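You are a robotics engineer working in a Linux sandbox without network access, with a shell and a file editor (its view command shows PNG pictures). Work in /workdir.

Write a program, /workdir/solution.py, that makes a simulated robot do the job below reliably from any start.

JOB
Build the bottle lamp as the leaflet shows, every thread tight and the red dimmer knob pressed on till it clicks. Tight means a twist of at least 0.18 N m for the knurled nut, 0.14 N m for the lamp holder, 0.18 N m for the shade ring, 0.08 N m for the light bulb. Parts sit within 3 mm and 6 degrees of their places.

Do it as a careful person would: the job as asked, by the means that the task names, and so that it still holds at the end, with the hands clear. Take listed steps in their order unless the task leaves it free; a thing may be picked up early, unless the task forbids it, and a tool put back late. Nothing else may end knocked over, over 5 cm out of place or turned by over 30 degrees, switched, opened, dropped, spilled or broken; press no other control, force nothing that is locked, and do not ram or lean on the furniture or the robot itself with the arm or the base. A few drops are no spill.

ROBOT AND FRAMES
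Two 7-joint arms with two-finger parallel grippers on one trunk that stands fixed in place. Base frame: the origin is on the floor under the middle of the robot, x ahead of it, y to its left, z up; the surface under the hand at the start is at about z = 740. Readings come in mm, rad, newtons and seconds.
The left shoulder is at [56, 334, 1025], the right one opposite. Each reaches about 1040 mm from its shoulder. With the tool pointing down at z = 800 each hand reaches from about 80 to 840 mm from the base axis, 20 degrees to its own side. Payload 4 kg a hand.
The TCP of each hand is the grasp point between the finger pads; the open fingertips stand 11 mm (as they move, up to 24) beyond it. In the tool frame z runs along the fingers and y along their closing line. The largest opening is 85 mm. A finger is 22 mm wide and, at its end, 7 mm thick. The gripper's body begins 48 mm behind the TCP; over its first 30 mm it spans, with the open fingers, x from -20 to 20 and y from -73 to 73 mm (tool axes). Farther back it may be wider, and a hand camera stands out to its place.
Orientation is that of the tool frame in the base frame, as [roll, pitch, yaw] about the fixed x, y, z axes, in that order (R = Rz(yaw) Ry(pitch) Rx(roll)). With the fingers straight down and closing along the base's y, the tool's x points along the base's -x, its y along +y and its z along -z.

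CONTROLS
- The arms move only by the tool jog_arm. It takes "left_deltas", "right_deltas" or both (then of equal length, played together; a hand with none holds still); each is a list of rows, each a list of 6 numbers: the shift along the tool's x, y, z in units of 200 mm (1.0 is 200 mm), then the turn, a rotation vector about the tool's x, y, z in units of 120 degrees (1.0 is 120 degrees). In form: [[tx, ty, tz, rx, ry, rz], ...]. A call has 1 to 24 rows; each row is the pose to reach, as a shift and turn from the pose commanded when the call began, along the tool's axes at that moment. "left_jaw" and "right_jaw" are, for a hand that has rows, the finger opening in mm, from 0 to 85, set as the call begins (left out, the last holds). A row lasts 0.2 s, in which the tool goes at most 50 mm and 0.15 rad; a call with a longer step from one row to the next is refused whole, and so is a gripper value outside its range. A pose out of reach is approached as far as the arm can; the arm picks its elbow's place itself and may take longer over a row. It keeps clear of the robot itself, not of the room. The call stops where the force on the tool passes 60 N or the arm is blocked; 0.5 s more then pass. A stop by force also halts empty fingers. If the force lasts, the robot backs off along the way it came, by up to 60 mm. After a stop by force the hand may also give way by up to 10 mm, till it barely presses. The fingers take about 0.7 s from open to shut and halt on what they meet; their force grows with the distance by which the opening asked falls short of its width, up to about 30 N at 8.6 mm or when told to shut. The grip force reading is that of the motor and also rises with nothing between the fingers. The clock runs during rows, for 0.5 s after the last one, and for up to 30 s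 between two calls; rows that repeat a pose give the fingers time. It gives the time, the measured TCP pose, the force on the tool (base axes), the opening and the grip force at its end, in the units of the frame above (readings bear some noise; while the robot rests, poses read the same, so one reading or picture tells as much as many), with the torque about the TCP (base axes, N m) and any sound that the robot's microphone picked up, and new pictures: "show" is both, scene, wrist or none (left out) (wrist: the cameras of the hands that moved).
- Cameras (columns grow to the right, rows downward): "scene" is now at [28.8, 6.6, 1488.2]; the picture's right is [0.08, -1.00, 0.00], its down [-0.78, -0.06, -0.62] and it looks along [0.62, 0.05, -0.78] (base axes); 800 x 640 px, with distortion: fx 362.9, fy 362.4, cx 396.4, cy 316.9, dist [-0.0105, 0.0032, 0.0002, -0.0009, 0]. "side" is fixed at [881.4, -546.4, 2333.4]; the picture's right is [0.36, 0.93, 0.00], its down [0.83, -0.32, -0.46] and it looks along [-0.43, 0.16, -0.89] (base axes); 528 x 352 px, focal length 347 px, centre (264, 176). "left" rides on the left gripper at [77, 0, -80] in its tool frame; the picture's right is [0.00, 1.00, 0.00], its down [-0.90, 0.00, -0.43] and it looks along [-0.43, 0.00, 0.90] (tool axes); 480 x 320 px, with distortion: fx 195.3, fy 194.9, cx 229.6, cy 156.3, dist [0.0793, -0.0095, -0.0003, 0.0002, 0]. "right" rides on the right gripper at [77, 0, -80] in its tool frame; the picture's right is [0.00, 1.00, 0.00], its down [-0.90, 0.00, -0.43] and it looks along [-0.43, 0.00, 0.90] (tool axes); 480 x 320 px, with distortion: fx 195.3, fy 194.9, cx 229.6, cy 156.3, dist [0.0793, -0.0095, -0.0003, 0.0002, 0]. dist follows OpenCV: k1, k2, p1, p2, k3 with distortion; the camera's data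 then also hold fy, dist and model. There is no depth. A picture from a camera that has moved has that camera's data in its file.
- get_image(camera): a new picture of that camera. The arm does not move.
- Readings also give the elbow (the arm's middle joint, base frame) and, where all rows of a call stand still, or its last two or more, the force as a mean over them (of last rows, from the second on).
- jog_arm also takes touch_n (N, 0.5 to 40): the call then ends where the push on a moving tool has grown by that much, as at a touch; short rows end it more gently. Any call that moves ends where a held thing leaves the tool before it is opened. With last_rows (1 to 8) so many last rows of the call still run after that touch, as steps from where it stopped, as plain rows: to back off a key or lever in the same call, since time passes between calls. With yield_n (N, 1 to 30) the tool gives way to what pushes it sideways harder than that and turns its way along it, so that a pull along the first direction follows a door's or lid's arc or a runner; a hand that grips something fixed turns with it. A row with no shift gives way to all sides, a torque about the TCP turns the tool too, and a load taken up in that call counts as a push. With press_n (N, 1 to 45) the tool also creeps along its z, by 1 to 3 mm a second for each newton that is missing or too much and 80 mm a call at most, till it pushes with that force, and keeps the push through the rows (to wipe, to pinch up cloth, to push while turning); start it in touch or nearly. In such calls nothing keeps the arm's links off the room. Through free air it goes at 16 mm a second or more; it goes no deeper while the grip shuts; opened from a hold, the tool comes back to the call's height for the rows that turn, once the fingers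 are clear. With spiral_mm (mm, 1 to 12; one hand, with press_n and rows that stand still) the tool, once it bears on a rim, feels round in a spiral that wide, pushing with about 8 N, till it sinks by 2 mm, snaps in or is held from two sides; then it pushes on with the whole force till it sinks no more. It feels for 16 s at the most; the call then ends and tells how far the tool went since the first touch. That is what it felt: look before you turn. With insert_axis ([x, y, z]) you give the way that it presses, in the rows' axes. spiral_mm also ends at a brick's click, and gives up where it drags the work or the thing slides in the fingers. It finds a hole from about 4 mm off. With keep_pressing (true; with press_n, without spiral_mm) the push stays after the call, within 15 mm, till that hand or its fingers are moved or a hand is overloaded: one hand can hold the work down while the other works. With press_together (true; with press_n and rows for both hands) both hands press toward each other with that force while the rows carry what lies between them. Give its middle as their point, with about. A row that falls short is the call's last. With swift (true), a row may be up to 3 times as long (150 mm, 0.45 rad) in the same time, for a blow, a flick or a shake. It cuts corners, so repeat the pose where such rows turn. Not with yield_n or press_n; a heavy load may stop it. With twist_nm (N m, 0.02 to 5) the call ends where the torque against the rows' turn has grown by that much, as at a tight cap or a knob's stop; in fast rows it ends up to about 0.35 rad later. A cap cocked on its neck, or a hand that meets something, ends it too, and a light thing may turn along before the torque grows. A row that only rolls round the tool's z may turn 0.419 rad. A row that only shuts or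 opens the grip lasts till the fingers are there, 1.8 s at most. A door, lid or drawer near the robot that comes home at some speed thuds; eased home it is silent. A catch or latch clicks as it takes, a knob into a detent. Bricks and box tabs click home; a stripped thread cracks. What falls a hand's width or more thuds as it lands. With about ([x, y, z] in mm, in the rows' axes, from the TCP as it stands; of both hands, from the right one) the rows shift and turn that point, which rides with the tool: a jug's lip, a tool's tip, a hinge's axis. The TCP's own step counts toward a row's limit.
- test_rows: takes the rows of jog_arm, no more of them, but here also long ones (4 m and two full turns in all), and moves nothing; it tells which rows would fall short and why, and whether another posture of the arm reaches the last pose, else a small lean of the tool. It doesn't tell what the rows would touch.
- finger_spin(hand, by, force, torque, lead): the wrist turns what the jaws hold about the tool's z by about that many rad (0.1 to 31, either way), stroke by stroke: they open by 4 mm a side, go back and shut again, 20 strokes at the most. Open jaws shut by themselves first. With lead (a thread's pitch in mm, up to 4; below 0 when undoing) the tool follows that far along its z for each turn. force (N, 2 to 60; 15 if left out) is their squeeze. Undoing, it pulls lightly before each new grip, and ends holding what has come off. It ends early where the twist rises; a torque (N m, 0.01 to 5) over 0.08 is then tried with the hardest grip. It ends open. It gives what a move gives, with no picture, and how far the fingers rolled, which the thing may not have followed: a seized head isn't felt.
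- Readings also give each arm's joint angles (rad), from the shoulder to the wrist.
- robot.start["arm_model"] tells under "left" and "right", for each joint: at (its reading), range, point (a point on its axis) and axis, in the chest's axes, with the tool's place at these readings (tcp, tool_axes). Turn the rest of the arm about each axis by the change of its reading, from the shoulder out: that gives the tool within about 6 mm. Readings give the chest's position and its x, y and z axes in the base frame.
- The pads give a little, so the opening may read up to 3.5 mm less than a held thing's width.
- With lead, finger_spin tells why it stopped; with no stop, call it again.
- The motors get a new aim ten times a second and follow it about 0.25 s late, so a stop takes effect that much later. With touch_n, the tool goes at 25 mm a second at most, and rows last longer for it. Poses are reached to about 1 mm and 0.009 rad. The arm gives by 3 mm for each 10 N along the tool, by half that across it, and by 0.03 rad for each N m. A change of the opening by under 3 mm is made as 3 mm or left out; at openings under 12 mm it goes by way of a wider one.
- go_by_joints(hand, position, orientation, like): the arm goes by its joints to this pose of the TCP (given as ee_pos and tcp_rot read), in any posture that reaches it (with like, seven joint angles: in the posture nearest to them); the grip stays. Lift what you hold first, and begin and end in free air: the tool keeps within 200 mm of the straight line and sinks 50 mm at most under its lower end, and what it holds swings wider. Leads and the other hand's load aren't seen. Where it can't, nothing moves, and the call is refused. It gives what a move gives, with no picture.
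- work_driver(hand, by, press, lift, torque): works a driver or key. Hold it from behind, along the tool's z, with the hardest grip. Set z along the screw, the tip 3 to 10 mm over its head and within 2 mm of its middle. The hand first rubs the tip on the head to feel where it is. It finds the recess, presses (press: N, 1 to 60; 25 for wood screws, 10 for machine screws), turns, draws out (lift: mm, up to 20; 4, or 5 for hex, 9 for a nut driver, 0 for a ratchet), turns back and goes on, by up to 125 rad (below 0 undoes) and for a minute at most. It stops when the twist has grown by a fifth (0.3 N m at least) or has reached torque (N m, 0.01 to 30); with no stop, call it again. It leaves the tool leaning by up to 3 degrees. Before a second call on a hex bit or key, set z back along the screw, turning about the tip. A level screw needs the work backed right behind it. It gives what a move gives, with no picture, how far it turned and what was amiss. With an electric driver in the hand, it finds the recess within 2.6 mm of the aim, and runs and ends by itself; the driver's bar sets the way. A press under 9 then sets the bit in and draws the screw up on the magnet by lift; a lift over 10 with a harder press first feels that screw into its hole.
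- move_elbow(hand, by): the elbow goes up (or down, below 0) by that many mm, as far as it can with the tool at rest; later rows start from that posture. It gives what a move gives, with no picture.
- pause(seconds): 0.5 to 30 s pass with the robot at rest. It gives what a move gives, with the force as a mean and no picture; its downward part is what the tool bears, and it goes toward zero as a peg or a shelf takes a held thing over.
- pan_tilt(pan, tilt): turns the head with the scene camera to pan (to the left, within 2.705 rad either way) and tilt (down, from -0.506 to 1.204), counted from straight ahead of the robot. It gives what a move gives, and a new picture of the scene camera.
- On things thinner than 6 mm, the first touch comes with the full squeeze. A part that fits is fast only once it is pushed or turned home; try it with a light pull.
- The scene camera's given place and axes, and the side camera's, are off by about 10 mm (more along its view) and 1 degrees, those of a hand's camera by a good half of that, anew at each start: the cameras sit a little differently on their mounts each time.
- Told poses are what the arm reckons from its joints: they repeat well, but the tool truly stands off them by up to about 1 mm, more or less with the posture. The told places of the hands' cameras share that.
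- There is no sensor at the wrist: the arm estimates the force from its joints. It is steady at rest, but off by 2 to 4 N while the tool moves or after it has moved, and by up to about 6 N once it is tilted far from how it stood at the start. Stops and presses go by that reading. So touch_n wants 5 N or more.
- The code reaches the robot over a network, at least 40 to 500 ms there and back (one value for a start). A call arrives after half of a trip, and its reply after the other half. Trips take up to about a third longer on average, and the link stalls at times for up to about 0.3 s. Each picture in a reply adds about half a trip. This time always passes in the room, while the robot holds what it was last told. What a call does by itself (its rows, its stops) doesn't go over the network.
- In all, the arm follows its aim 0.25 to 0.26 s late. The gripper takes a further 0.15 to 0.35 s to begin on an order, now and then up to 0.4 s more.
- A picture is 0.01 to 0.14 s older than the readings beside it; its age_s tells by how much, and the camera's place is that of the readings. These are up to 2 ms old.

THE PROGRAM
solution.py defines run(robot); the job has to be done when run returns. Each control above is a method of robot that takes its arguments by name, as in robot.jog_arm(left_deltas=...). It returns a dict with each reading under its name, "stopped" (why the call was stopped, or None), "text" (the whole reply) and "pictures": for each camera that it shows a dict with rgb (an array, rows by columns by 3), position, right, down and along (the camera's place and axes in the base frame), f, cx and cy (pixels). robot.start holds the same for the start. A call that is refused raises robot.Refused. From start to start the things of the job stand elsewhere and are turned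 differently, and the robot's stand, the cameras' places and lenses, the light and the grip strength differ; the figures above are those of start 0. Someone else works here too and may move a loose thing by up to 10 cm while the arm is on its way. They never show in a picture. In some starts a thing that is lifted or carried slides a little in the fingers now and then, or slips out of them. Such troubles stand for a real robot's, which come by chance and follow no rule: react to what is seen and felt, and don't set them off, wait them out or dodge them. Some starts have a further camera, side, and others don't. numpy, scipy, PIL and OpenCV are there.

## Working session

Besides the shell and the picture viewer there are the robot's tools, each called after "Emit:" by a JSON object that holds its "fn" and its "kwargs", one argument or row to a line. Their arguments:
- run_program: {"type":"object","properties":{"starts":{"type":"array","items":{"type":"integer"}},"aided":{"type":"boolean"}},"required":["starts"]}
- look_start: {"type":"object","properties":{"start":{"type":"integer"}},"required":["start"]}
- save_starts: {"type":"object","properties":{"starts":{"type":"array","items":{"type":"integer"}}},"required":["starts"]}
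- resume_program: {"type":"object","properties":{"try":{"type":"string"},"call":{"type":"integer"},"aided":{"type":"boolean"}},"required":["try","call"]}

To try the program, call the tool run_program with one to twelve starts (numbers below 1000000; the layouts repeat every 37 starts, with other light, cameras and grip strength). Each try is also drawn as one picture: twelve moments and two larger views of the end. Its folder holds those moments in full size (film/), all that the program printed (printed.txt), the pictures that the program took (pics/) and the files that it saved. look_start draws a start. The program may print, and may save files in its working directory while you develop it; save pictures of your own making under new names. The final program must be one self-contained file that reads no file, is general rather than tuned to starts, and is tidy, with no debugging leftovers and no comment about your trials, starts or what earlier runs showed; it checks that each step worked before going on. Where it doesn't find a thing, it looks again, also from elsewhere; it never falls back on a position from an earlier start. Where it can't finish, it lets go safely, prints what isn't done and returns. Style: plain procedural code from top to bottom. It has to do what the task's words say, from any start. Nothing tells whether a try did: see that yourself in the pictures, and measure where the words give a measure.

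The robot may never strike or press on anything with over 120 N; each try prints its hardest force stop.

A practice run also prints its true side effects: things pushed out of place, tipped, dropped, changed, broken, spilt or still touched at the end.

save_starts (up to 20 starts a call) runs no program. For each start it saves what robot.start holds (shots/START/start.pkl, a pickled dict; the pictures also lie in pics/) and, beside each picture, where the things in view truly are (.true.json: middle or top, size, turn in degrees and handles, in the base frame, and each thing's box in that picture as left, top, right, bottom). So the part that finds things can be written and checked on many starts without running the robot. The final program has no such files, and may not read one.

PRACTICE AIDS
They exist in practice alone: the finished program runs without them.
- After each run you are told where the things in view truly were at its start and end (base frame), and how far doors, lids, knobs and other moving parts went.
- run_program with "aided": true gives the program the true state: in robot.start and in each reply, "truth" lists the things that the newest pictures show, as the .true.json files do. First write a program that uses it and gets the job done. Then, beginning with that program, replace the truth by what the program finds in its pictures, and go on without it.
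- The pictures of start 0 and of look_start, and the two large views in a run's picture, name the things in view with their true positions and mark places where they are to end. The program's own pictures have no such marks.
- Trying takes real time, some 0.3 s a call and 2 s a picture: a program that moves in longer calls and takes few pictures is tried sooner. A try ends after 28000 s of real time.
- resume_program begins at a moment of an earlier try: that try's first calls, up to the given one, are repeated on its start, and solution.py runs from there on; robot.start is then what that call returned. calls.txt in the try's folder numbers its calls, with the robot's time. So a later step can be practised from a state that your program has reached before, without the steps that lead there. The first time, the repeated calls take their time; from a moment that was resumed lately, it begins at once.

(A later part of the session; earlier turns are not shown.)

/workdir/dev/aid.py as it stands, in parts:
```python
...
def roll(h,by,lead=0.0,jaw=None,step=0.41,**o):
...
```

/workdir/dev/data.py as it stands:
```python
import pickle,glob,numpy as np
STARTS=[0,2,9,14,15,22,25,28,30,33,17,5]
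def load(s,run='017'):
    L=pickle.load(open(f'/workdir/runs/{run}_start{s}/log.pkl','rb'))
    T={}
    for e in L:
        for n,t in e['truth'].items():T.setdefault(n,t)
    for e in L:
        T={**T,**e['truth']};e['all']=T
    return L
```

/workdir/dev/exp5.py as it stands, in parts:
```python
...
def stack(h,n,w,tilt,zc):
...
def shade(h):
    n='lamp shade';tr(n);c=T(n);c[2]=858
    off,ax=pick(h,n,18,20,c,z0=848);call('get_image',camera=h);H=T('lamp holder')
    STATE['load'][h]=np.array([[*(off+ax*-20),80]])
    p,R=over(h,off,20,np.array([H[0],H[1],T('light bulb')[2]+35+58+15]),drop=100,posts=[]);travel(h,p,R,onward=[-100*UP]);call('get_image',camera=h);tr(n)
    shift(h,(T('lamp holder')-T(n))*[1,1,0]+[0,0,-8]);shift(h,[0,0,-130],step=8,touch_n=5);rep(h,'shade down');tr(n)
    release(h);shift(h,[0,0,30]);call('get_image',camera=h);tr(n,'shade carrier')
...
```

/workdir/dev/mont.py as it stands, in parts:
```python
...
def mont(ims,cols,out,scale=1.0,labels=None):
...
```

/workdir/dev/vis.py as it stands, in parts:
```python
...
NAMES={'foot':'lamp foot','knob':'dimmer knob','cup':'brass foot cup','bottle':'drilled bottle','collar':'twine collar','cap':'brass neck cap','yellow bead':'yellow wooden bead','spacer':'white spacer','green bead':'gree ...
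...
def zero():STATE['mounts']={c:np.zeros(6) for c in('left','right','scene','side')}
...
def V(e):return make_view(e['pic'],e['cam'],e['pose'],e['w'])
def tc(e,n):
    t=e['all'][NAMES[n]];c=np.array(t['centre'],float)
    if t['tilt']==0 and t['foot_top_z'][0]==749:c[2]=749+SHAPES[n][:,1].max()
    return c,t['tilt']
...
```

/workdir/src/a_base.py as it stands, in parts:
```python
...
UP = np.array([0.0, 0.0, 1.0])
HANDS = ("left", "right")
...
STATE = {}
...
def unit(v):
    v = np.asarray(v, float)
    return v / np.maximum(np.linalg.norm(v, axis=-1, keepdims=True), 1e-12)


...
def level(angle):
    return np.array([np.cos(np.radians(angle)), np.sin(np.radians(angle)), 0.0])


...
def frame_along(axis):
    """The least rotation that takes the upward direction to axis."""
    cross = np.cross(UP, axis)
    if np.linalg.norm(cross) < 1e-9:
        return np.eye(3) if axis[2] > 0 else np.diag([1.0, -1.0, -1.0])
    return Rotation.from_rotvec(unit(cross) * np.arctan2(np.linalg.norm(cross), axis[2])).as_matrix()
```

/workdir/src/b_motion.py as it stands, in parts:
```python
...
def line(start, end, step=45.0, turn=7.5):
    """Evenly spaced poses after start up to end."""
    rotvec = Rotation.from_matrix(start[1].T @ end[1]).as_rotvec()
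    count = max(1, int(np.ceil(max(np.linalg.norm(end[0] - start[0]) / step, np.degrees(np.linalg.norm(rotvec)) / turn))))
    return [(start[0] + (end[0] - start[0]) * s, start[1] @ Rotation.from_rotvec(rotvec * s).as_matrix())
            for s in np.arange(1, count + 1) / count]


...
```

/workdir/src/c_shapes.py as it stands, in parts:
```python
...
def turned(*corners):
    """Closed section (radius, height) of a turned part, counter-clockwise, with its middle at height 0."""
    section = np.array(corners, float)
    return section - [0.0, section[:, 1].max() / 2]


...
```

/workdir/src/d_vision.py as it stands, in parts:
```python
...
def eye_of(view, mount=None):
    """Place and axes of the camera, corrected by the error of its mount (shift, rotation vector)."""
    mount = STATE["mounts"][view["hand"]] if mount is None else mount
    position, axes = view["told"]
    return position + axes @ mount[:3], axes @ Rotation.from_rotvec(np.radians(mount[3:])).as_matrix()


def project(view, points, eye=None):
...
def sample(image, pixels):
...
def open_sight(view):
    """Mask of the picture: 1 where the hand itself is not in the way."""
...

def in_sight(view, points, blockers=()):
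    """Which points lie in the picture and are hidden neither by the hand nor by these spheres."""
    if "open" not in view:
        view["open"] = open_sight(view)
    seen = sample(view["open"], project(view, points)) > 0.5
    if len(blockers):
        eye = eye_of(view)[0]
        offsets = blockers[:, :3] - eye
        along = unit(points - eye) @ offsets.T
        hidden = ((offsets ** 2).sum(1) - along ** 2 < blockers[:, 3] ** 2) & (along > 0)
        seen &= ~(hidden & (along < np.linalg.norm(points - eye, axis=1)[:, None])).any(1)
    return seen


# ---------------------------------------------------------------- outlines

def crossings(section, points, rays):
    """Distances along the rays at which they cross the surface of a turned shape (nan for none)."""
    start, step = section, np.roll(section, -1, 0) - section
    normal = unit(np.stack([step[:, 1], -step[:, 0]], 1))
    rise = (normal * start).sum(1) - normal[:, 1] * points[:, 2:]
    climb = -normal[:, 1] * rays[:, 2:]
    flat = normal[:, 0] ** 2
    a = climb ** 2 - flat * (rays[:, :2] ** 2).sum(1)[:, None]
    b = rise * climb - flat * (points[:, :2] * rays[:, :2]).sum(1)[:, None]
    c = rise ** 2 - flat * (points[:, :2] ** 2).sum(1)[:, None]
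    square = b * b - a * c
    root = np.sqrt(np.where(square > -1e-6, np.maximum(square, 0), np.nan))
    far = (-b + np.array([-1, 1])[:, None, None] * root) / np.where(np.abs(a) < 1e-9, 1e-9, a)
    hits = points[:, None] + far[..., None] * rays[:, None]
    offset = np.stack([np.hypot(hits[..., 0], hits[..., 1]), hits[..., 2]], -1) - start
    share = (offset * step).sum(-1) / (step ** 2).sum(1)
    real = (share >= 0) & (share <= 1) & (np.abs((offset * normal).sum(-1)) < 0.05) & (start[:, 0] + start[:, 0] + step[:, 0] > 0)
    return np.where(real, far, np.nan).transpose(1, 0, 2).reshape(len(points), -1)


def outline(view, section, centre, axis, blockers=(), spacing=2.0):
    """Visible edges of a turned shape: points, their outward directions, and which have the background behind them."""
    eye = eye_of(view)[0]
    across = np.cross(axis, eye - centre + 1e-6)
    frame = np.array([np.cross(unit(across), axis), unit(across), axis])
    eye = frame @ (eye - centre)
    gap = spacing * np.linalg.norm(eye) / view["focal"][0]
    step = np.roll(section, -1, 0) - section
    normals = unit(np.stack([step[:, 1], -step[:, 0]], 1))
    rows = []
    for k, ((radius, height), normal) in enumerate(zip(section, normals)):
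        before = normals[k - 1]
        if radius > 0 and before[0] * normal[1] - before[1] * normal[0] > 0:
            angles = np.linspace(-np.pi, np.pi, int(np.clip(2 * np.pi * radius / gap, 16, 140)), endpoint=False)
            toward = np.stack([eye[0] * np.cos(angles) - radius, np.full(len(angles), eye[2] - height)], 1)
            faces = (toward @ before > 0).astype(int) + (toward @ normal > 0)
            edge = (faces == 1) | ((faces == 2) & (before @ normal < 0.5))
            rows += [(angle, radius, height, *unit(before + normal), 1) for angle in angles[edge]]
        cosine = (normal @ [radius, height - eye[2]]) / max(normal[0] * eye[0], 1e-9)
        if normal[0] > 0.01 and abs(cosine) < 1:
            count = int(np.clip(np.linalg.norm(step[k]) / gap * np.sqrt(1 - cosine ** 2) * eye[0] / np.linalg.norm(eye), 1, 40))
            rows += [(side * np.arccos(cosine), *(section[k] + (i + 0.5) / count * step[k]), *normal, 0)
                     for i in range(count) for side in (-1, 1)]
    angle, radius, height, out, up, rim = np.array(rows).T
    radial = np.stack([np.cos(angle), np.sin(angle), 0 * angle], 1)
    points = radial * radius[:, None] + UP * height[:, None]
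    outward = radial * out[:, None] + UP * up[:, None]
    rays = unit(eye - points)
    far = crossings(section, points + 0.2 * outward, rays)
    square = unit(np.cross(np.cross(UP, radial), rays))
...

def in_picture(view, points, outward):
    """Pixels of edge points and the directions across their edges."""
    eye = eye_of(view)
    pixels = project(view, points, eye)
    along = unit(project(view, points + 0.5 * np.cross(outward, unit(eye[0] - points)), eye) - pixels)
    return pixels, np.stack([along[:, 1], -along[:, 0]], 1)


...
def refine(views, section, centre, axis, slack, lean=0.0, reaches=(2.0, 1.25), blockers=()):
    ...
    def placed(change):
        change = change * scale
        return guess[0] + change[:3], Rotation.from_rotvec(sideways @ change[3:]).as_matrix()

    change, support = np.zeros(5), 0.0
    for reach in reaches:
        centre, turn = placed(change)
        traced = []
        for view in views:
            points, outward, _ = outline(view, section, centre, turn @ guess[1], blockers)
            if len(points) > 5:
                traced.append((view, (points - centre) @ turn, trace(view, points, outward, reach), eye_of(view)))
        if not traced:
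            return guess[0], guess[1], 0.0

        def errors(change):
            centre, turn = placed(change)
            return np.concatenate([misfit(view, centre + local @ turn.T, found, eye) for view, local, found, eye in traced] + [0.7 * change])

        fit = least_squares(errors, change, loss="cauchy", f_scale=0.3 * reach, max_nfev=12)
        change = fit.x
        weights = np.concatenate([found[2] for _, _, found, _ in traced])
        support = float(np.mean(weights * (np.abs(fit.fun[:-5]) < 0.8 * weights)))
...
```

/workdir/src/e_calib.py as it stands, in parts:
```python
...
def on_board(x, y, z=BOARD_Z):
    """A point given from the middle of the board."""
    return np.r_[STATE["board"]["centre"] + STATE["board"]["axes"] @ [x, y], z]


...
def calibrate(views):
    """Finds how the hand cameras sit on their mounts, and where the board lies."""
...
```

```bash
cd /workdir && cat >> dev/vis.py <<'E'
RUNCAL=pickle.load(open('/workdir/tmp/runcal.pkl','rb'))
def usecal(s):
    STATE['mounts']=dict(RUNCAL[s][0]);STATE['board']=RUNCAL[s][1];STATE['leaflet']=200
E
python3 - <<'E'
s=open('/workdir/src/d_vision.py').read()
s=s.replace('''def in_picture(''','''def surface(view, section, centre, axis, blockers=()):
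    """Visible points on the faces of a turned shape, and the share of its picture that each stands for."""
    frame = frame_along(axis).T
    eye = frame @ (eye_of(view)[0] - centre)
    gap = max(3.0, np.abs(section).max() / 7)
    rows = []
    for start, step in zip(section, np.roll(section, -1, 0) - section):
        length = np.linalg.norm(step)
        count = int(np.ceil(length / gap))
        for radius, height in start + step * (np.arange(count)[:, None] + 0.5) / count:
            rows += [(angle, radius, height, step[1] / length, -step[0] / length, radius * length / count)
                     for angle in (np.arange(14) + len(rows) % 3 / 3) * np.pi / 7]
    angle, radius, height, out, up, area = np.array(rows).T
    radial = np.stack([np.cos(angle), np.sin(angle), 0 * angle], 1)
    points, normals = radial * radius[:, None] + UP * height[:, None], radial * out[:, None] + UP * up[:, None]
    facing = (normals * unit(eye - points)).sum(1)
    front = (facing > 0.2) & (area > 0)
    points, normals, area = points[front], normals[front], (area * facing ** 2)[front]
    keep = ~(crossings(section, points + 0.2 * normals, unit(eye - points)) > 0).any(1)
    points, area = centre + points[keep] @ frame, area[keep] / area[keep].sum()
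    keep = in_sight(view, points, blockers)
    return points[keep], area[keep]


def in_picture(''')
open('/workdir/src/d_vision.py','w').write(s)
E
cat > tmp/col.py <<'E'
exec(open('/workdir/dev/vis.py').read())
SHAPES['shade']=turned((68.5,0),(70,0),(45,96),(43.5,96))
C={}
for s in STARTS:
    L=load(s);usecal(s);gain={}
    G=np.array([on_board(x,y) for x in range(-150,151,15) for y in range(-410,411,15)])
    for h in HANDS:
        cs=[sample(v['rgb'],project(v,G[in_sight(v,G)])) for e in L if e['cam']==h and e['tag']=='survey' for v in [V(e)]]
        gain[h]=np.median(np.vstack(cs),0)
    print(s,gain)
    for e in L:
        if e['cam'] not in HANDS:continue
        v=V(e);g=gain[e['cam']]
        def add(n,P,w=None):
            if len(P)<3:return
            c=sample(v['rgb'],project(v,P));k=np.random.choice(len(P),25,p=None if w is None else w/w.sum());C.setdefault(n,[]).append(c[k]/g)
        add('board',G[in_sight(v,G)])
        Tb=np.array([on_board(x,y,740) for x in(185,200) for y in range(-420,-250,20)]+[on_board(x,y,740) for x in range(-150,0,20) for y in(-450,450)]);add('table',Tb[in_sight(v,Tb)])
        for n in SHAPES:
            if NAMES[n] not in e['truth']:continue
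            c,t=tc(e,n)
            if t:continue
            if n=='carrier':c[2]=753.5
            if n=='shade':c[2]=797
            if np.linalg.norm(eye_of(v)[0]-c)>520:continue
            P,w=surface(v,SHAPES[n],c,UP)
            if w.sum()>0.7:add(n,P,w)
C={n:np.vstack(c) for n,c in C.items()};pickle.dump(C,open('tmp/col.pkl','wb'))
ims=[];lab=[]
for n,c in C.items():
    l=np.log(c+0.06);a=l[:,0]-l[:,1];b=l[:,2]-l[:,1];V_=l[:,1]
    im=np.full((250,500,3),40,np.uint8)
    for x in(125,):cv2.line(im,(x,0),(x,250),(90,90,90));cv2.line(im,(0,x),(500,x),(90,90,90))
    cv2.line(im,(417,0),(417,250),(90,90,90))
    for i in range(min(len(c),2500)):
        col=tuple(int(x) for x in np.clip(c[i]*[175,145,105],0,255)[::-1]*0.7+70)
        cv2.circle(im,(int(125+a[i]*80),int(125-b[i]*80)),1,col,-1);cv2.circle(im,(int(417+V_[i]*66),int(125-b[i]*80)),1,col,-1)
    ims.append(im);lab.append(n);print('%-12s'%n,*[np.percentile(x,[5,25,50,75,95]) for x in(a,b,V_)])
mont(ims,3,'tmp/a.png',1,lab)
E
python3 tmp/col.py
```

```text
0 {'left': array([186.48, 160.66, 120.6 ], dtype=float32), 'right': array([169.08, 148.12, 113.02], dtype=float32)}
2 {'left': array([160.45, 144.25, 113.76], dtype=float32), 'right': array([187.59, 160.62, 122.73], dtype=float32)}
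9 {'left': array([156.05, 128.82,  93.18], dtype=float32), 'right': array([165.74, 138.84, 102.45], dtype=float32)}
14 {'left': array([195.04, 166.43, 125.46], dtype=float32), 'right': array([173.59, 148.  , 112.33], dtype=float32)}
15 {'left': array([172.59, 147.22, 114.19], dtype=float32), 'right': array([172.3 , 156.04, 124.21], dtype=float32)}
22 {'left': array([192.81, 167.34, 129.16], dtype=float32), 'right': array([191.91, 166.66, 129.48], dtype=float32)}
25 {'left': array([172.31, 145.34, 107.71], dtype=float32), 'right': array([173.86, 148.8 , 111.33], dtype=float32)}
28 {'left': array([170.31, 148.45, 118.48], dtype=float32), 'right': array([161.94, 139.21, 107.97], dtype=float32)}
30 {'left': array([178.18, 155.62, 123.06], dtype=float32), 'right': array([180.01, 156.56, 121.77], dtype=float32)}
33 {'left': array([174.6 , 145.31, 106.54], dtype=float32), 'right': array([176.8 , 149.91, 112.42], dtype=float32)}
17 {'left': array([164.16, 146.46, 113.18], dtype=float32), 'right': array([179.12, 158.43, 120.48], dtype=float32)}
5 {'left': array([169.97, 150.02, 118.4 ], dtype=float32), 'right': array([159.64, 139.94, 111.88], dtype=float32)}
board        [-0.07 -0.01  0.    0.01  0.13] [-0.18 -0.02  0.    0.03  0.15] [-0.76 -0.16  0.03  0.12  0.21]
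table        [-0.2  -0.19 -0.18 -0.17 -0.05] [-0.    0.21  0.22  0.23  0.25] [-0.5  -0.15 -0.04  0.05  0.13]
foot         [0.01 0.09 0.12 0.15 0.19] [-0.17  0.01  0.07  0.11  0.19] [-0.94 -0.74 -0.62 -0.51 -0.29]
knob         [0.27 0.62 0.79 0.89 1.01] [-0.06  0.08  0.22  0.28  0.32] [-1.45 -1.13 -0.98 -0.83 -0.42]
cup          [-0.04  0.09  0.12  0.14  0.27] [-1.24 -0.8  -0.74 -0.62 -0.23] [-0.86 -0.44 -0.29 -0.04  0.44]
bottle       [-0.92 -0.81 -0.7  -0.56 -0.21] [0.49 0.81 0.87 0.91 0.94] [-0.93 -0.74 -0.62 -0.49 -0.3 ]
collar       [0.03 0.06 0.07 0.1  0.14] [-0.25 -0.16 -0.12 -0.08 -0.02] [-1.08 -0.66 -0.41 -0.27 -0.1 ]
cap          [-0.1   0.08  0.11  0.13  0.24] [-1.01 -0.75 -0.65 -0.46 -0.11] [-0.76 -0.46 -0.34 -0.13  0.4 ]
yellow bead  [-0.03 -0.02 -0.01  0.01  0.08] [-1.49 -1.23 -1.03 -0.85 -0.61] [-0.79 -0.13  0.03  0.17  0.3 ]
spacer       [-0.15 -0.13 -0.11 -0.09 -0.02] [0.08 0.2  0.23 0.24 0.29] [-0.76 -0.06  0.2   0.34  0.46]
green bead   [-0.91 -0.82 -0.73 -0.63 -0.34] [-0.54 -0.41 -0.35 -0.29 -0.18] [-1.06 -0.52 -0.33 -0.21 -0.08]
nut          [-0.15 -0.14 -0.12 -0.09  0.02] [-0.02  0.2   0.25  0.27  0.3 ] [-0.7  -0.2  -0.03  0.2   0.5 ]
bulb         [-0.12 -0.12 -0.11 -0.1  -0.05] [0.14 0.2  0.22 0.23 0.24] [0.05 0.2  0.3  0.36 0.45]
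carrier      [-0.07  0.08  0.1   0.12  0.21] [-0.93 -0.66 -0.54 -0.44 -0.19] [-0.84 -0.56 -0.42 -0.19  0.43]
ring         [-0.14 -0.1  -0.06 -0.01  0.04] [-0.03  0.07  0.17  0.23  0.27] [-1.56 -1.15 -0.88 -0.59 -0.31]
shade        [-0.08 -0.07 -0.06 -0.04  0.04] [-0.26  0.01  0.06  0.08  0.11] [-0.59 -0.19  0.01  0.12  0.22]
holder       [-0.13 -0.12 -0.11 -0.1  -0.04] [0.04 0.2  0.22 0.23 0.25] [-0.44 -0.16  0.07  0.29  0.45]
```

View /workdir/tmp/a.png

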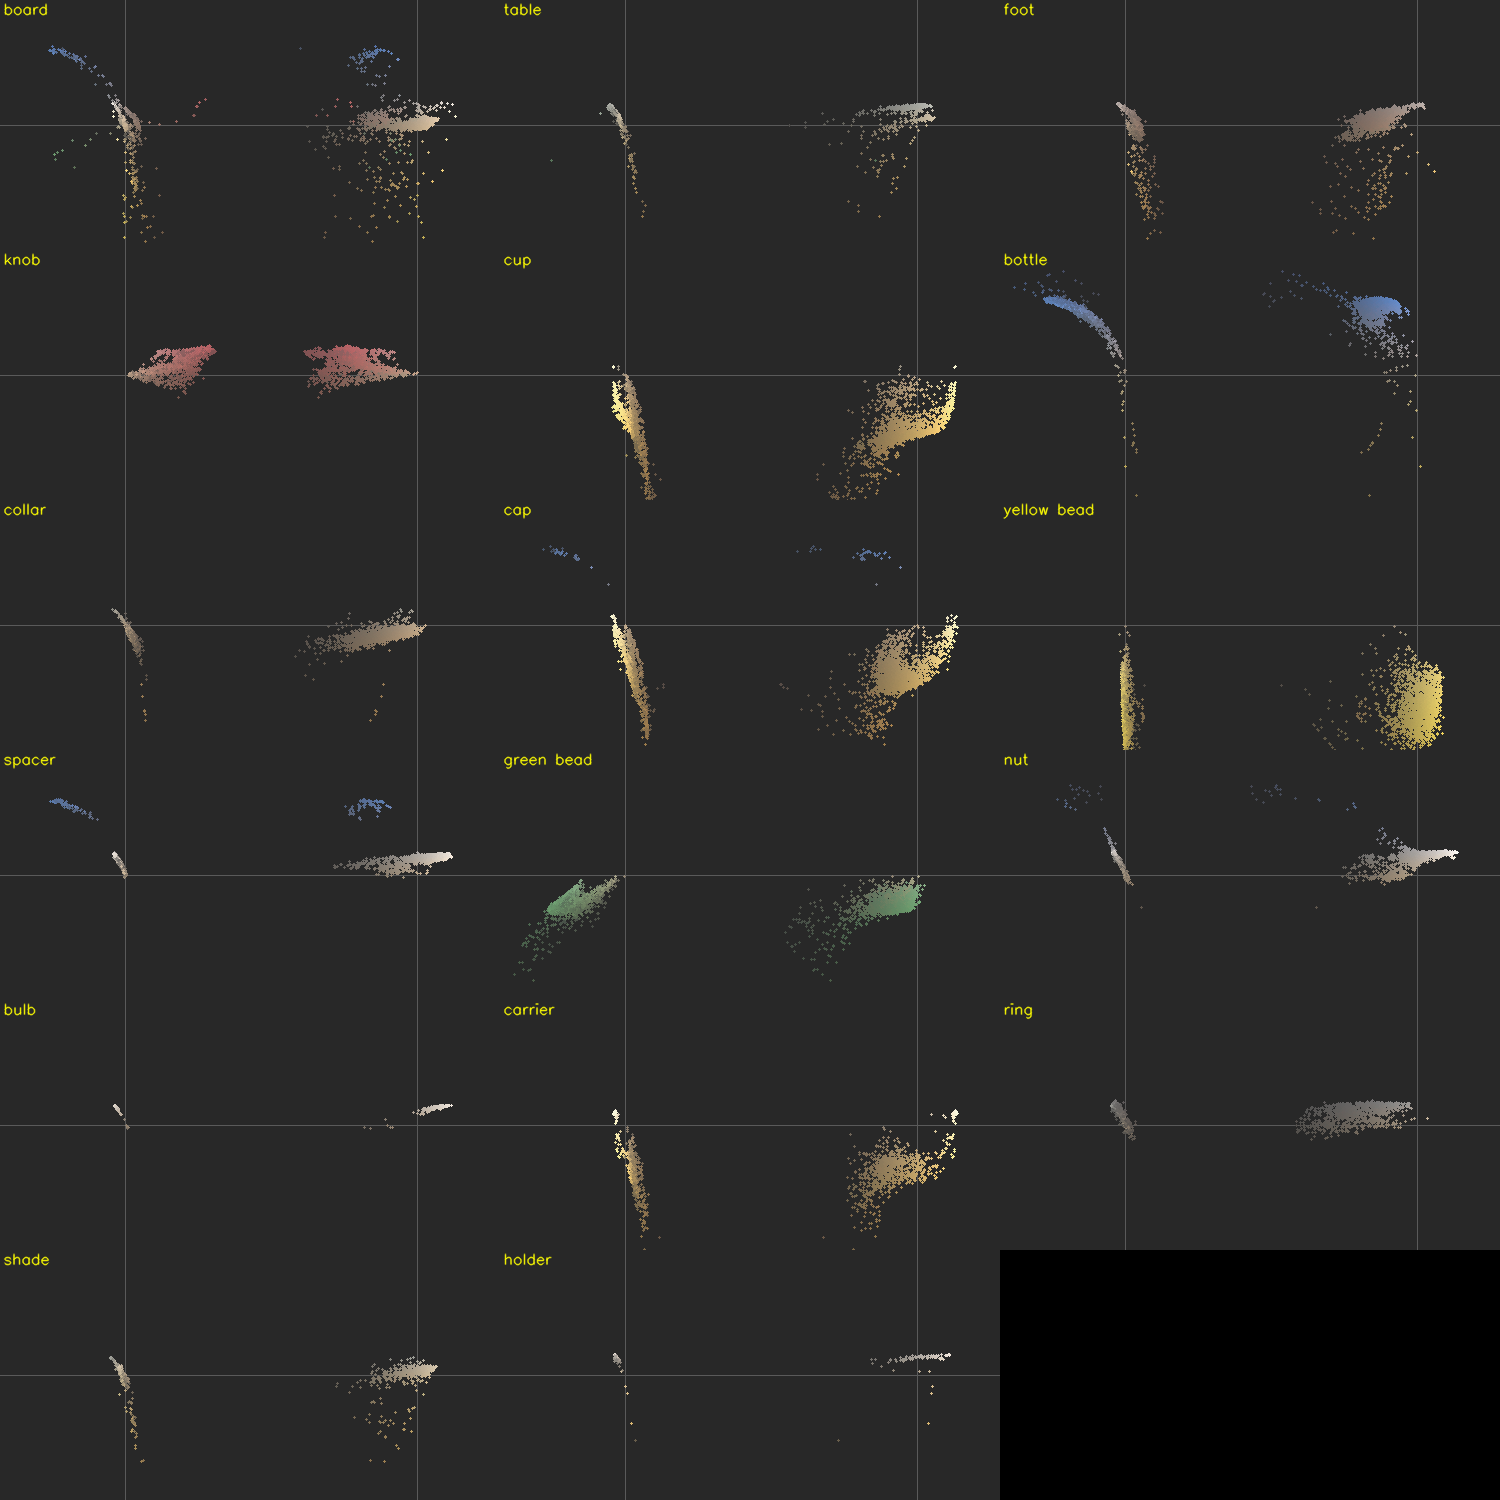

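```bash
cd /workdir && cat > tmp/lay.py <<'E'
import sys,json,glob,numpy as np
np.set_printoptions(precision=0,suppress=True,linewidth=190)
R={}
for s in range(37):
    T={}
    for f in glob.glob(f'/workdir/shots/{s}/pics/*.true.json'):
        for t in json.load(open(f))['things']:T[t['name']]=t
    if 'lamp project board' not in T:continue
    b=T['lamp project board'];a=np.radians(b['yaw']+90);A=np.array([[np.cos(a),np.sin(a)],[-np.sin(a),np.cos(a)]])
    for n,t in T.items():
        if 'size' in t:R.setdefault(n,[]).append([s,*A@(np.array(t['centre'][:2])-b['centre'][:2]),t['centre'][2],t['yaw']-b['yaw'],t['tilt'],*t['size']])
for n,r in R.items():
    r=np.array(r);print('%-22s'%n,len(r),r[:,1:].min(0),r[:,1:].max(0))
print(np.array(R['lamp leaflet'])[:,:6].tolist().__len__())
print(np.array(R['lamp leaflet'])[:,:6].T)
print(np.array(R['lamp foot'])[:,:3].T)
E
python3 tmp/lay.py
```

```text
lamp foot              34 [-88. -33. 863. -90.   0. 144. 144. 229.] [117.  65. 863. 265.   0. 144. 144. 229.]
brass foot cup         34 [-168.  148.  755.  -82.    0.   60.   60.   13.] [ 98. 421. 755. 269.   0.  60.  60.  13.]
drilled bottle         34 [-162.  137.  809.  -88.    0.   52.   52.  120.] [101. 414. 809. 258.   0.  52.  52. 120.]
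twine collar           34 [-169.  167.  756.  -87.    0.   37.   37.   14.] [ 98. 419. 756. 251.   0.  37.  37.  14.]
brass neck cap         34 [-164.  136.  755.  -70.    0.   34.   34.   13.] [ 98. 414. 755. 263.   0.  34.  34.  13.]
yellow wooden bead     34 [-170.  149.  760.  -77.    0.   32.   30.   22.] [ 70. 421. 760. 256.   0.  32.  30.  22.]
white spacer           34 [-181.  139.  750.  -78.    0.   22.   21.   10.] [101. 416. 754. 262.  90.  22.  21.  10.]
green wooden bead      34 [-170.  136.  758.  -86.    0.   27.   26.   18.] [ 97. 417. 758. 266.   0.  27.  26.  18.]
shade carrier          34 [-139. -406.  755.  -87.    0.  115.  115.   13.] [ -40. -277.  755.  247.    0.  115.  115.   13.]
lamp shade             34 [  61. -415.  805.  -88.    0.  140.  140.  116.] [ 161. -285.  807.  265.    7.  140.  140.  116.]
knurled nut            34 [-168.  139.  754.  -72.    0.   27.   26.   11.] [ 92. 422. 754. 270.   0.  27.  26.  11.]
lamp holder            34 [-185. -272.  759.  -89.    0.   42.   42.   52.] [233.  82. 775. 264. 122.  42.  42.  52.]
shade ring             34 [-176. -267.  752.  -69.    0.   40.   40.   12.] [180.  90. 755. 268.  27.  40.  40.  12.]
light bulb             34 [ -82. -217.  763.  -82.    0.   42.   42.   69.] [175.  48. 783. 260.  99.  42.  42.  69.]
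dimmer knob            34 [ -89. -186.  757.  -89.    0.   21.   21.   16.] [167.  62. 757. 250.   0.  21.  21.  16.]
lamp project board     34 [  0.   0. 752.   0.   0. 860. 340.  25.] [  0.   0. 752.   0.   0. 860. 340.  25.]Traceback (most recent call last):
  File "/workdir/tmp/lay.py", line 14, in <module>
    print(np.array(R['lamp leaflet'])[:,:6].tolist().__len__())
                   ~^^^^^^^^^^^^^^^^
KeyError: 'lamp leaflet'
```

```bash
cd /workdir && cat > tmp/f.py <<'E'
exec(open('/workdir/dev/vis.py').read())
ims=[];lab=[]
for s in STARTS:
    L=load(s);usecal(s)
    xs=np.arange(450,-300,-3.);ys=np.arange(780,-780,-3.)
    G=np.stack(np.meshgrid(xs,ys,indexing='ij'),-1)@STATE['board']['axes'].T+STATE['board']['centre'];G=np.concatenate([G,np.full(G.shape[:2]+(1,),742.)],-1)
    tot=0;w=1e-30
    for e in L:
        if e['tag']!='survey':continue
        v=V(e);d=np.linalg.norm(G-eye_of(v)[0],axis=-1);k=in_sight(v,G)*(400/d)**10
        tot=tot+sample(v['rgb'],project(v,G))*k[...,None];w=w+k
    im=np.ascontiguousarray((tot/w[...,None])[...,::-1].astype(np.uint8))
    for x in(200,300):cv2.line(im,(0,(450-x)//3),(520,(450-x)//3),(0,0,255),1)
    ims.append(im);lab.append(str(s)+' %d'%STATE['board']['centre'][0])
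mont(ims,3,'tmp/a.png',1,lab)
E
python3 tmp/f.py
```

```text
(no output)
```

View /workdir/tmp/a.png

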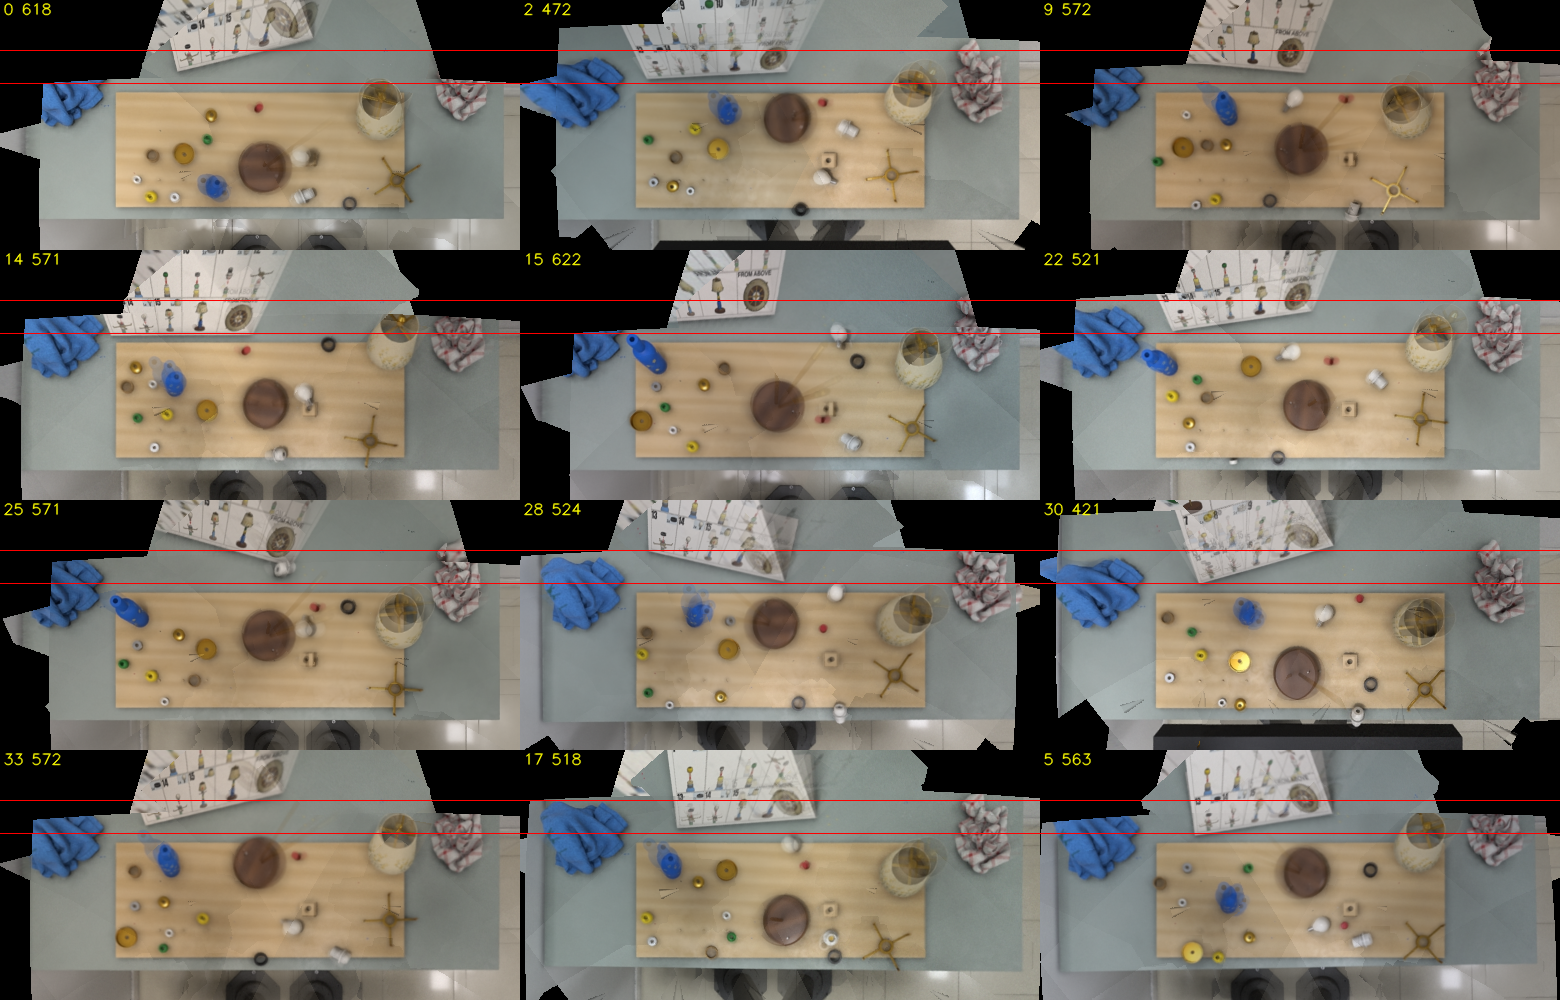

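```bash
cd /workdir && cat > src/c_shapes.py <<'E'


# ---------------------------------------------------------------- the parts

def turned(*loops):
    """Section of a turned part from counter-clockwise loops of (radius, height), its middle put at height 0.

    Each row is a corner, the step to the next one, that face's normal and the normal of the face before.
    """
    rows = []
    for loop in loops:
        corners = np.array(loop, float)
        steps = np.roll(corners, -1, 0) - corners
        normals = unit(steps[:, ::-1] * [1, -1])
        rows.append(np.hstack([corners, steps, normals, np.roll(normals, 1, 0)]))
    section = np.vstack(rows)
    section[:, 1] -= section[:, 1].max() / 2
    return section


def tube(inner, outer, height, bottom=0.0):
    return [(inner, bottom), (outer, bottom), (outer, bottom + height), (inner, bottom + height)]


def bead(radius, height, end):
    bulge = np.linspace(-1, 1, 7)
    flank = zip(np.sqrt(radius ** 2 - (radius ** 2 - end ** 2) * bulge ** 2), (bulge + 1) * height / 2)
    return [(5.6, 0), *flank, (5.6, height)]


SHAPES = {
    "foot": turned([(0, 0), (72, 0), (72, 24), (68, 28), (5, 28), (5, 229), (0, 229)]),
    "knob": turned([(3, 0), (10.5, 0), (10.5, 14.5), (9, 16), (0, 16), (0, 10), (3, 10)]),
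    "cup": turned([(5.6, 0), (29.7, 0), (29.7, 13), (27.7, 13), (27.7, 3), (5.6, 3)]),
    "bottle": turned([(5.6, 0), (26, 0), (26, 76), (22, 86), (13, 92), (13, 120), (5.6, 120)]),
    "collar": turned(tube(14.5, 18.5, 14)),
    "cap": turned([(14, 0), (17, 0), (17, 9), (10, 13), (5.6, 13), (5.6, 8), (14, 8)]),
    "yellow bead": turned(bead(16, 22, 10)),
    "spacer": turned(tube(5.6, 11, 10)),
    "green bead": turned(bead(13.5, 18, 9)),
    "nut": turned(tube(5, 13.5, 11)),
    "holder": turned([(5, 0), (10.5, 0), (15, 4), (15, 18), (21, 18), (21, 22), (13.6, 22), (13.9, 52),
                      (6, 52), (6, 33), (0, 33), (0, 8), (5, 8)]),
    "carrier": turned(tube(15, 20, 9)),
    "ring": turned(tube(14.2, 20, 12)),
    "bulb": turned([(0, 0), (3, 0), (5.5, 2.5), (5.5, 19), (7, 19), (19, 39), (21, 48), (19.4, 56), (14.8, 62.8),
                    (8, 67.4), (0, 69)]),
    "shade": turned([(68.5, 0), (70, 0), (45, 96), (43.5, 96)], tube(0, 9, 14, 102)),
}

# Ranges of redness, blueness, tint and lightness, all in logs of the board's colour.
MATERIALS = {
    "red": [(0.42, 9, -0.3, 0.7, -9, 9, -9, 9)],
    "blue": [(-9, -0.33, 0.55, 9, -9, 9, -9, 9)],
    "green": [(-9, -0.36, -9, 0.0, -9, 9, -9, 9)],
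    "yellow": [(-0.09, 0.045, -9, -0.52, -9, 9, -9, 9)],
    "brass": [(0.04, 0.4, -9, -0.27, -9, 9, -9, 9), (-0.2, 0.1, -9, 0.1, -9, 9, 0.33, 9)],
    "white": [(-9, 9, 0.13, 0.38, -0.05, 0.07, -0.7, 9)],
    "black": [(-9, 9, 0.02, 0.4, -0.09, 0.08, -9, -0.42)],
    "walnut": [(-9, 0.36, -0.25, 0.35, 0.075, 9, -9, -0.1)],
    "twine": [(0.03, 0.18, -0.33, -0.055, -9, 0.07, -9, -0.08)],
    "cream": [(-0.11, -0.03, 0.0, 0.14, -9, 9, -9, 9)],
}

# What each part is made of, and the tilts at which it can rest.
LOOKS = {
    "foot": ("walnut", (0,)), "shade": ("cream", (0, 75.5, 180)), "bottle": ("blue", (0, 90)),
    "cup": ("brass", (0, 180, 90)), "carrier": ("brass", (0, 180)), "bulb": ("white", (71, 0)),
    "holder": ("white", (103, 0, 180)), "knob": ("red", (0, 180, 90)), "green bead": ("green", (0, 90)),
    "yellow bead": ("yellow", (0, 90)), "cap": ("brass", (0, 180, 90)), "ring": ("black", (0, 90)),
    "nut": ("white", (0, 90)), "spacer": ("white", (0, 90)), "collar": ("twine", (0, 90)),
}


def half_height(name):
    return SHAPES[name][:, 1].max()


def radius_of(name):
    return SHAPES[name][:, 0].max()


def reach_along(name, axis, direction):
    """How far the part extends from its middle in a direction."""
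    cosine = np.clip(axis @ direction, -1, 1)
    return (SHAPES[name][:, :2] @ [np.sqrt(1 - cosine ** 2), cosine]).max()


def girth(section, heights):
    """The outer radius of a turned shape at these heights."""
    share = (np.asarray(heights, float)[..., None] - section[:, 1]) / np.where(section[:, 3] == 0, 1e-9, section[:, 3])
    return np.where((share >= 0) & (share <= 1), section[:, 0] + share * section[:, 2], 0).max(-1)


def slices(section):
    """Stacked cylinders (radius, bottom, top) that enclose a turned shape closely."""
    heights = np.arange(section[:, 1].min() + 0.25, section[:, 1].max(), 0.5)
    found = []
    for height, radius in zip(heights, girth(section, heights)):
        if found and max(found[-1][0], radius) - min(found[-1][3], radius) < 1.5 + 0.1 * radius:
            found[-1] = [max(found[-1][0], radius), found[-1][1], height + 0.25, min(found[-1][3], radius)]
        else:
            found.append([radius, height - 0.25, height + 0.25, radius])
    return np.array(found)[:, :3]


def spoke_points(name, place, radii):
    """Points on the four spokes of the carrier or the shade."""
    height = -2.0 if name == "carrier" else 37.0
    local = [radius * level(place["yaw"] + 90 * k) + height * UP for k in range(4) for radius in radii]
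    return place["centre"] + np.array(local) @ frame_along(place["axis"]).T


def posts_of(name, place):
    """Upright cylinders (x, y, radius, bottom, top) that enclose a part."""
    cosine = abs(place["axis"][2])
    sine = np.sqrt(max(1 - cosine ** 2, 0))
    posts = []
    for radius, bottom, top in slices(SHAPES[name]):
        cuts = np.linspace(bottom, top, 2 + int((top - bottom) * sine / 12))
        for low, high in zip(cuts, cuts[1:]):
            x, y, z = place["centre"] + place["axis"] * (low + high) / 2
            extent = (high - low) / 2 * cosine + radius * sine
            posts.append((x, y, radius + (high - low) / 2 * sine * (0.25 + 0.75 * cosine), z - extent, z + extent))
    if name == "carrier":
        posts += [(x, y, 4.0, z - 3, z + 3) for x, y, z in spoke_points(name, place, np.arange(23, 76, 7))]
        posts += [(x, y, 5.0, z - 11, z + 11) for x, y, z in spoke_points(name, place, [79])]
    return posts
E
python3 - <<'E'
s=open('/workdir/src/d_vision.py').read()
s=s.replace('''    start, step = section, np.roll(section, -1, 0) - section
    normal = unit(np.stack([step[:, 1], -step[:, 0]], 1))
''','''    start, step, normal = section[:, :2], section[:, 2:4], section[:, 4:6]
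''')
s=s.replace('''    step = np.roll(section, -1, 0) - section
    normals = unit(np.stack([step[:, 1], -step[:, 0]], 1))
    rows = []
    for k, ((radius, height), normal) in enumerate(zip(section, normals)):
        before = normals[k - 1]
''','''    rows = []
    for corner, step, normal, before in section.reshape(-1, 4, 2):
        radius, height = corner
''').replace("np.linalg.norm(step[k])","np.linalg.norm(step)").replace("section[k] + (i + 0.5) / count * step[k]","corner + (i + 0.5) / count * step")
s=s.replace("for start, step in zip(section, np.roll(section, -1, 0) - section):","for start, step, normal, _ in section.reshape(-1, 4, 2):").replace("step[1] / length, -step[0] / length","*normal").replace("np.abs(section).max() / 7","np.abs(section[:, :2]).max() / 7")
a=s.index('def in_sight');b=s.index('# ---------------------------------------------------------------- outlines')
s=s[:a]+'''def in_sight(view, points, blockers=()):
    """Which points lie in the picture and are hidden neither by the hand nor by these posts."""
    if "open" not in view:
        view["open"] = open_sight(view)
    seen = sample(view["open"], project(view, points)) > 0.5
    if len(blockers):
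        posts = np.asarray(blockers)
        rays = eye_of(view)[0] - points
        offsets = posts[:, :2] - points[..., None, :2]
        ends = np.sort((posts[:, 3:] - points[..., None, 2:]) / (rays[..., None, 2:] + 1e-9), -1)
        nearest = (offsets * rays[..., None, :2]).sum(-1) / ((rays[..., :2] ** 2).sum(-1, keepdims=True) + 1e-9)
        nearest = np.clip(nearest, np.maximum(ends[..., 0], 0), np.minimum(ends[..., 1], 1))
        gaps = np.linalg.norm(offsets - nearest[..., None] * rays[..., None, :2], axis=-1)
        seen &= ~((gaps < posts[:, 2]) & (ends[..., 1] > 0) & (ends[..., 0] < 1)).any(-1)
    return seen


def material_map(view, material):
    """For each pixel, how well its colour suits the material, from 0 to 1."""
    if material not in view:
        red, green, blue = np.log(cv2.GaussianBlur(view["rgb"], (0, 0), 0.6) / STATE["wood"][view["hand"]] + 0.06).transpose(2, 0, 1)
        features = ((red - green, 0.04), (blue - green, 0.07), (red - green + 0.45 * (blue - green), 0.03), (green, 0.2))
        view[material] = np.max([np.prod([np.clip(np.minimum(value - low, high - value) / soft + 0.5, 0, 1)
                                          for (value, soft), low, high in zip(features, box[::2], box[1::2])], axis=0)
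                                 for box in MATERIALS[material]], axis=0).astype(np.float32)
    return view[material]


'''+s[b:]
open('/workdir/src/d_vision.py','w').write(s)
s=open('/workdir/src/e_calib.py').read()
s=s.replace('''    for view in views:
        view.pop("open", None)
''','''    for view in views:
        view.pop("open", None)
    spots = np.array([on_board(x, y) for x in range(-150, 151, 15) for y in range(-410, 411, 15)])
    for hand in HANDS:
        STATE["wood"][hand] = np.median(np.vstack([sample(view["rgb"], project(view, spots))[in_sight(view, spots)]
                                                   for view in views if view["hand"] == hand]), 0)
''')
open('/workdir/src/e_calib.py','w').write(s)
s=open('/workdir/dev/vis.py').read()
s=s.replace("STATE['leaflet']=200","STATE['wood']=RUNCAL[s][2] if len(RUNCAL[s])>2 else {}").replace("zero()\ndef V","zero();STATE['wood']={}\ndef V")
open('/workdir/dev/vis.py','w').write(s)
E
cat > tmp/runcal.py <<'E'
exec(open('/workdir/dev/vis.py').read())
OUT={}
for s in STARTS:
    L=load(s);zero();vs=[V(e) for e in L if e['tag']=='survey']
    for h in HANDS:vs+=[V(e) for e in L if e['cam']==h and e['tag']!='survey'][-3:]
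    calibrate(vs)
    spots = np.array([on_board(x, y) for x in range(-150, 151, 15) for y in range(-410, 411, 15)])
    W={h:np.median(np.vstack([sample(v["rgb"], project(v, spots))[in_sight(v, spots)] for v in vs[:8] if v["hand"] == h]), 0) for h in HANDS}
    OUT[s]=(dict(STATE['mounts']),STATE['board'],W)
pickle.dump(OUT,open('tmp/runcal.pkl','wb'))
E
python3 tmp/runcal.py
cat > tmp/f.py <<'E'
exec(open('/workdir/dev/vis.py').read())
COL={'red':(0,0,255),'blue':(255,0,0),'green':(0,255,0),'yellow':(0,255,255),'brass':(0,140,255),'white':(255,255,255),'black':(255,0,255),'walnut':(60,60,150),'twine':(255,255,0),'cream':(150,255,150)}
ims=[]
for s,k in ((2,1),(30,5),(14,1),(9,6),(25,14),(33,20)):
    L=load(s);usecal(s);v=V(L[k]);im=np.zeros((320,480,3))
    for m,c in COL.items():im=np.maximum(im,material_map(v,m)[...,None]*np.array(c))
    ims+=[L[k]['pic']['rgb'][:,:,::-1].copy(),(im*open_sight(v)[...,None]).astype(np.uint8)]
mont(ims,4,'tmp/a.png',0.85)
print({n:len(slices(SHAPES[n])) for n in SHAPES})
E
python3 tmp/f.py
```

```text
{'foot': 2, 'knob': 1, 'cup': 1, 'bottle': 4, 'collar': 1, 'cap': 3, 'yellow bead': 3, 'spacer': 1, 'green bead': 3, 'nut': 1, 'holder': 4, 'carrier': 1, 'ring': 1, 'bulb': 13, 'shade': 6}
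```

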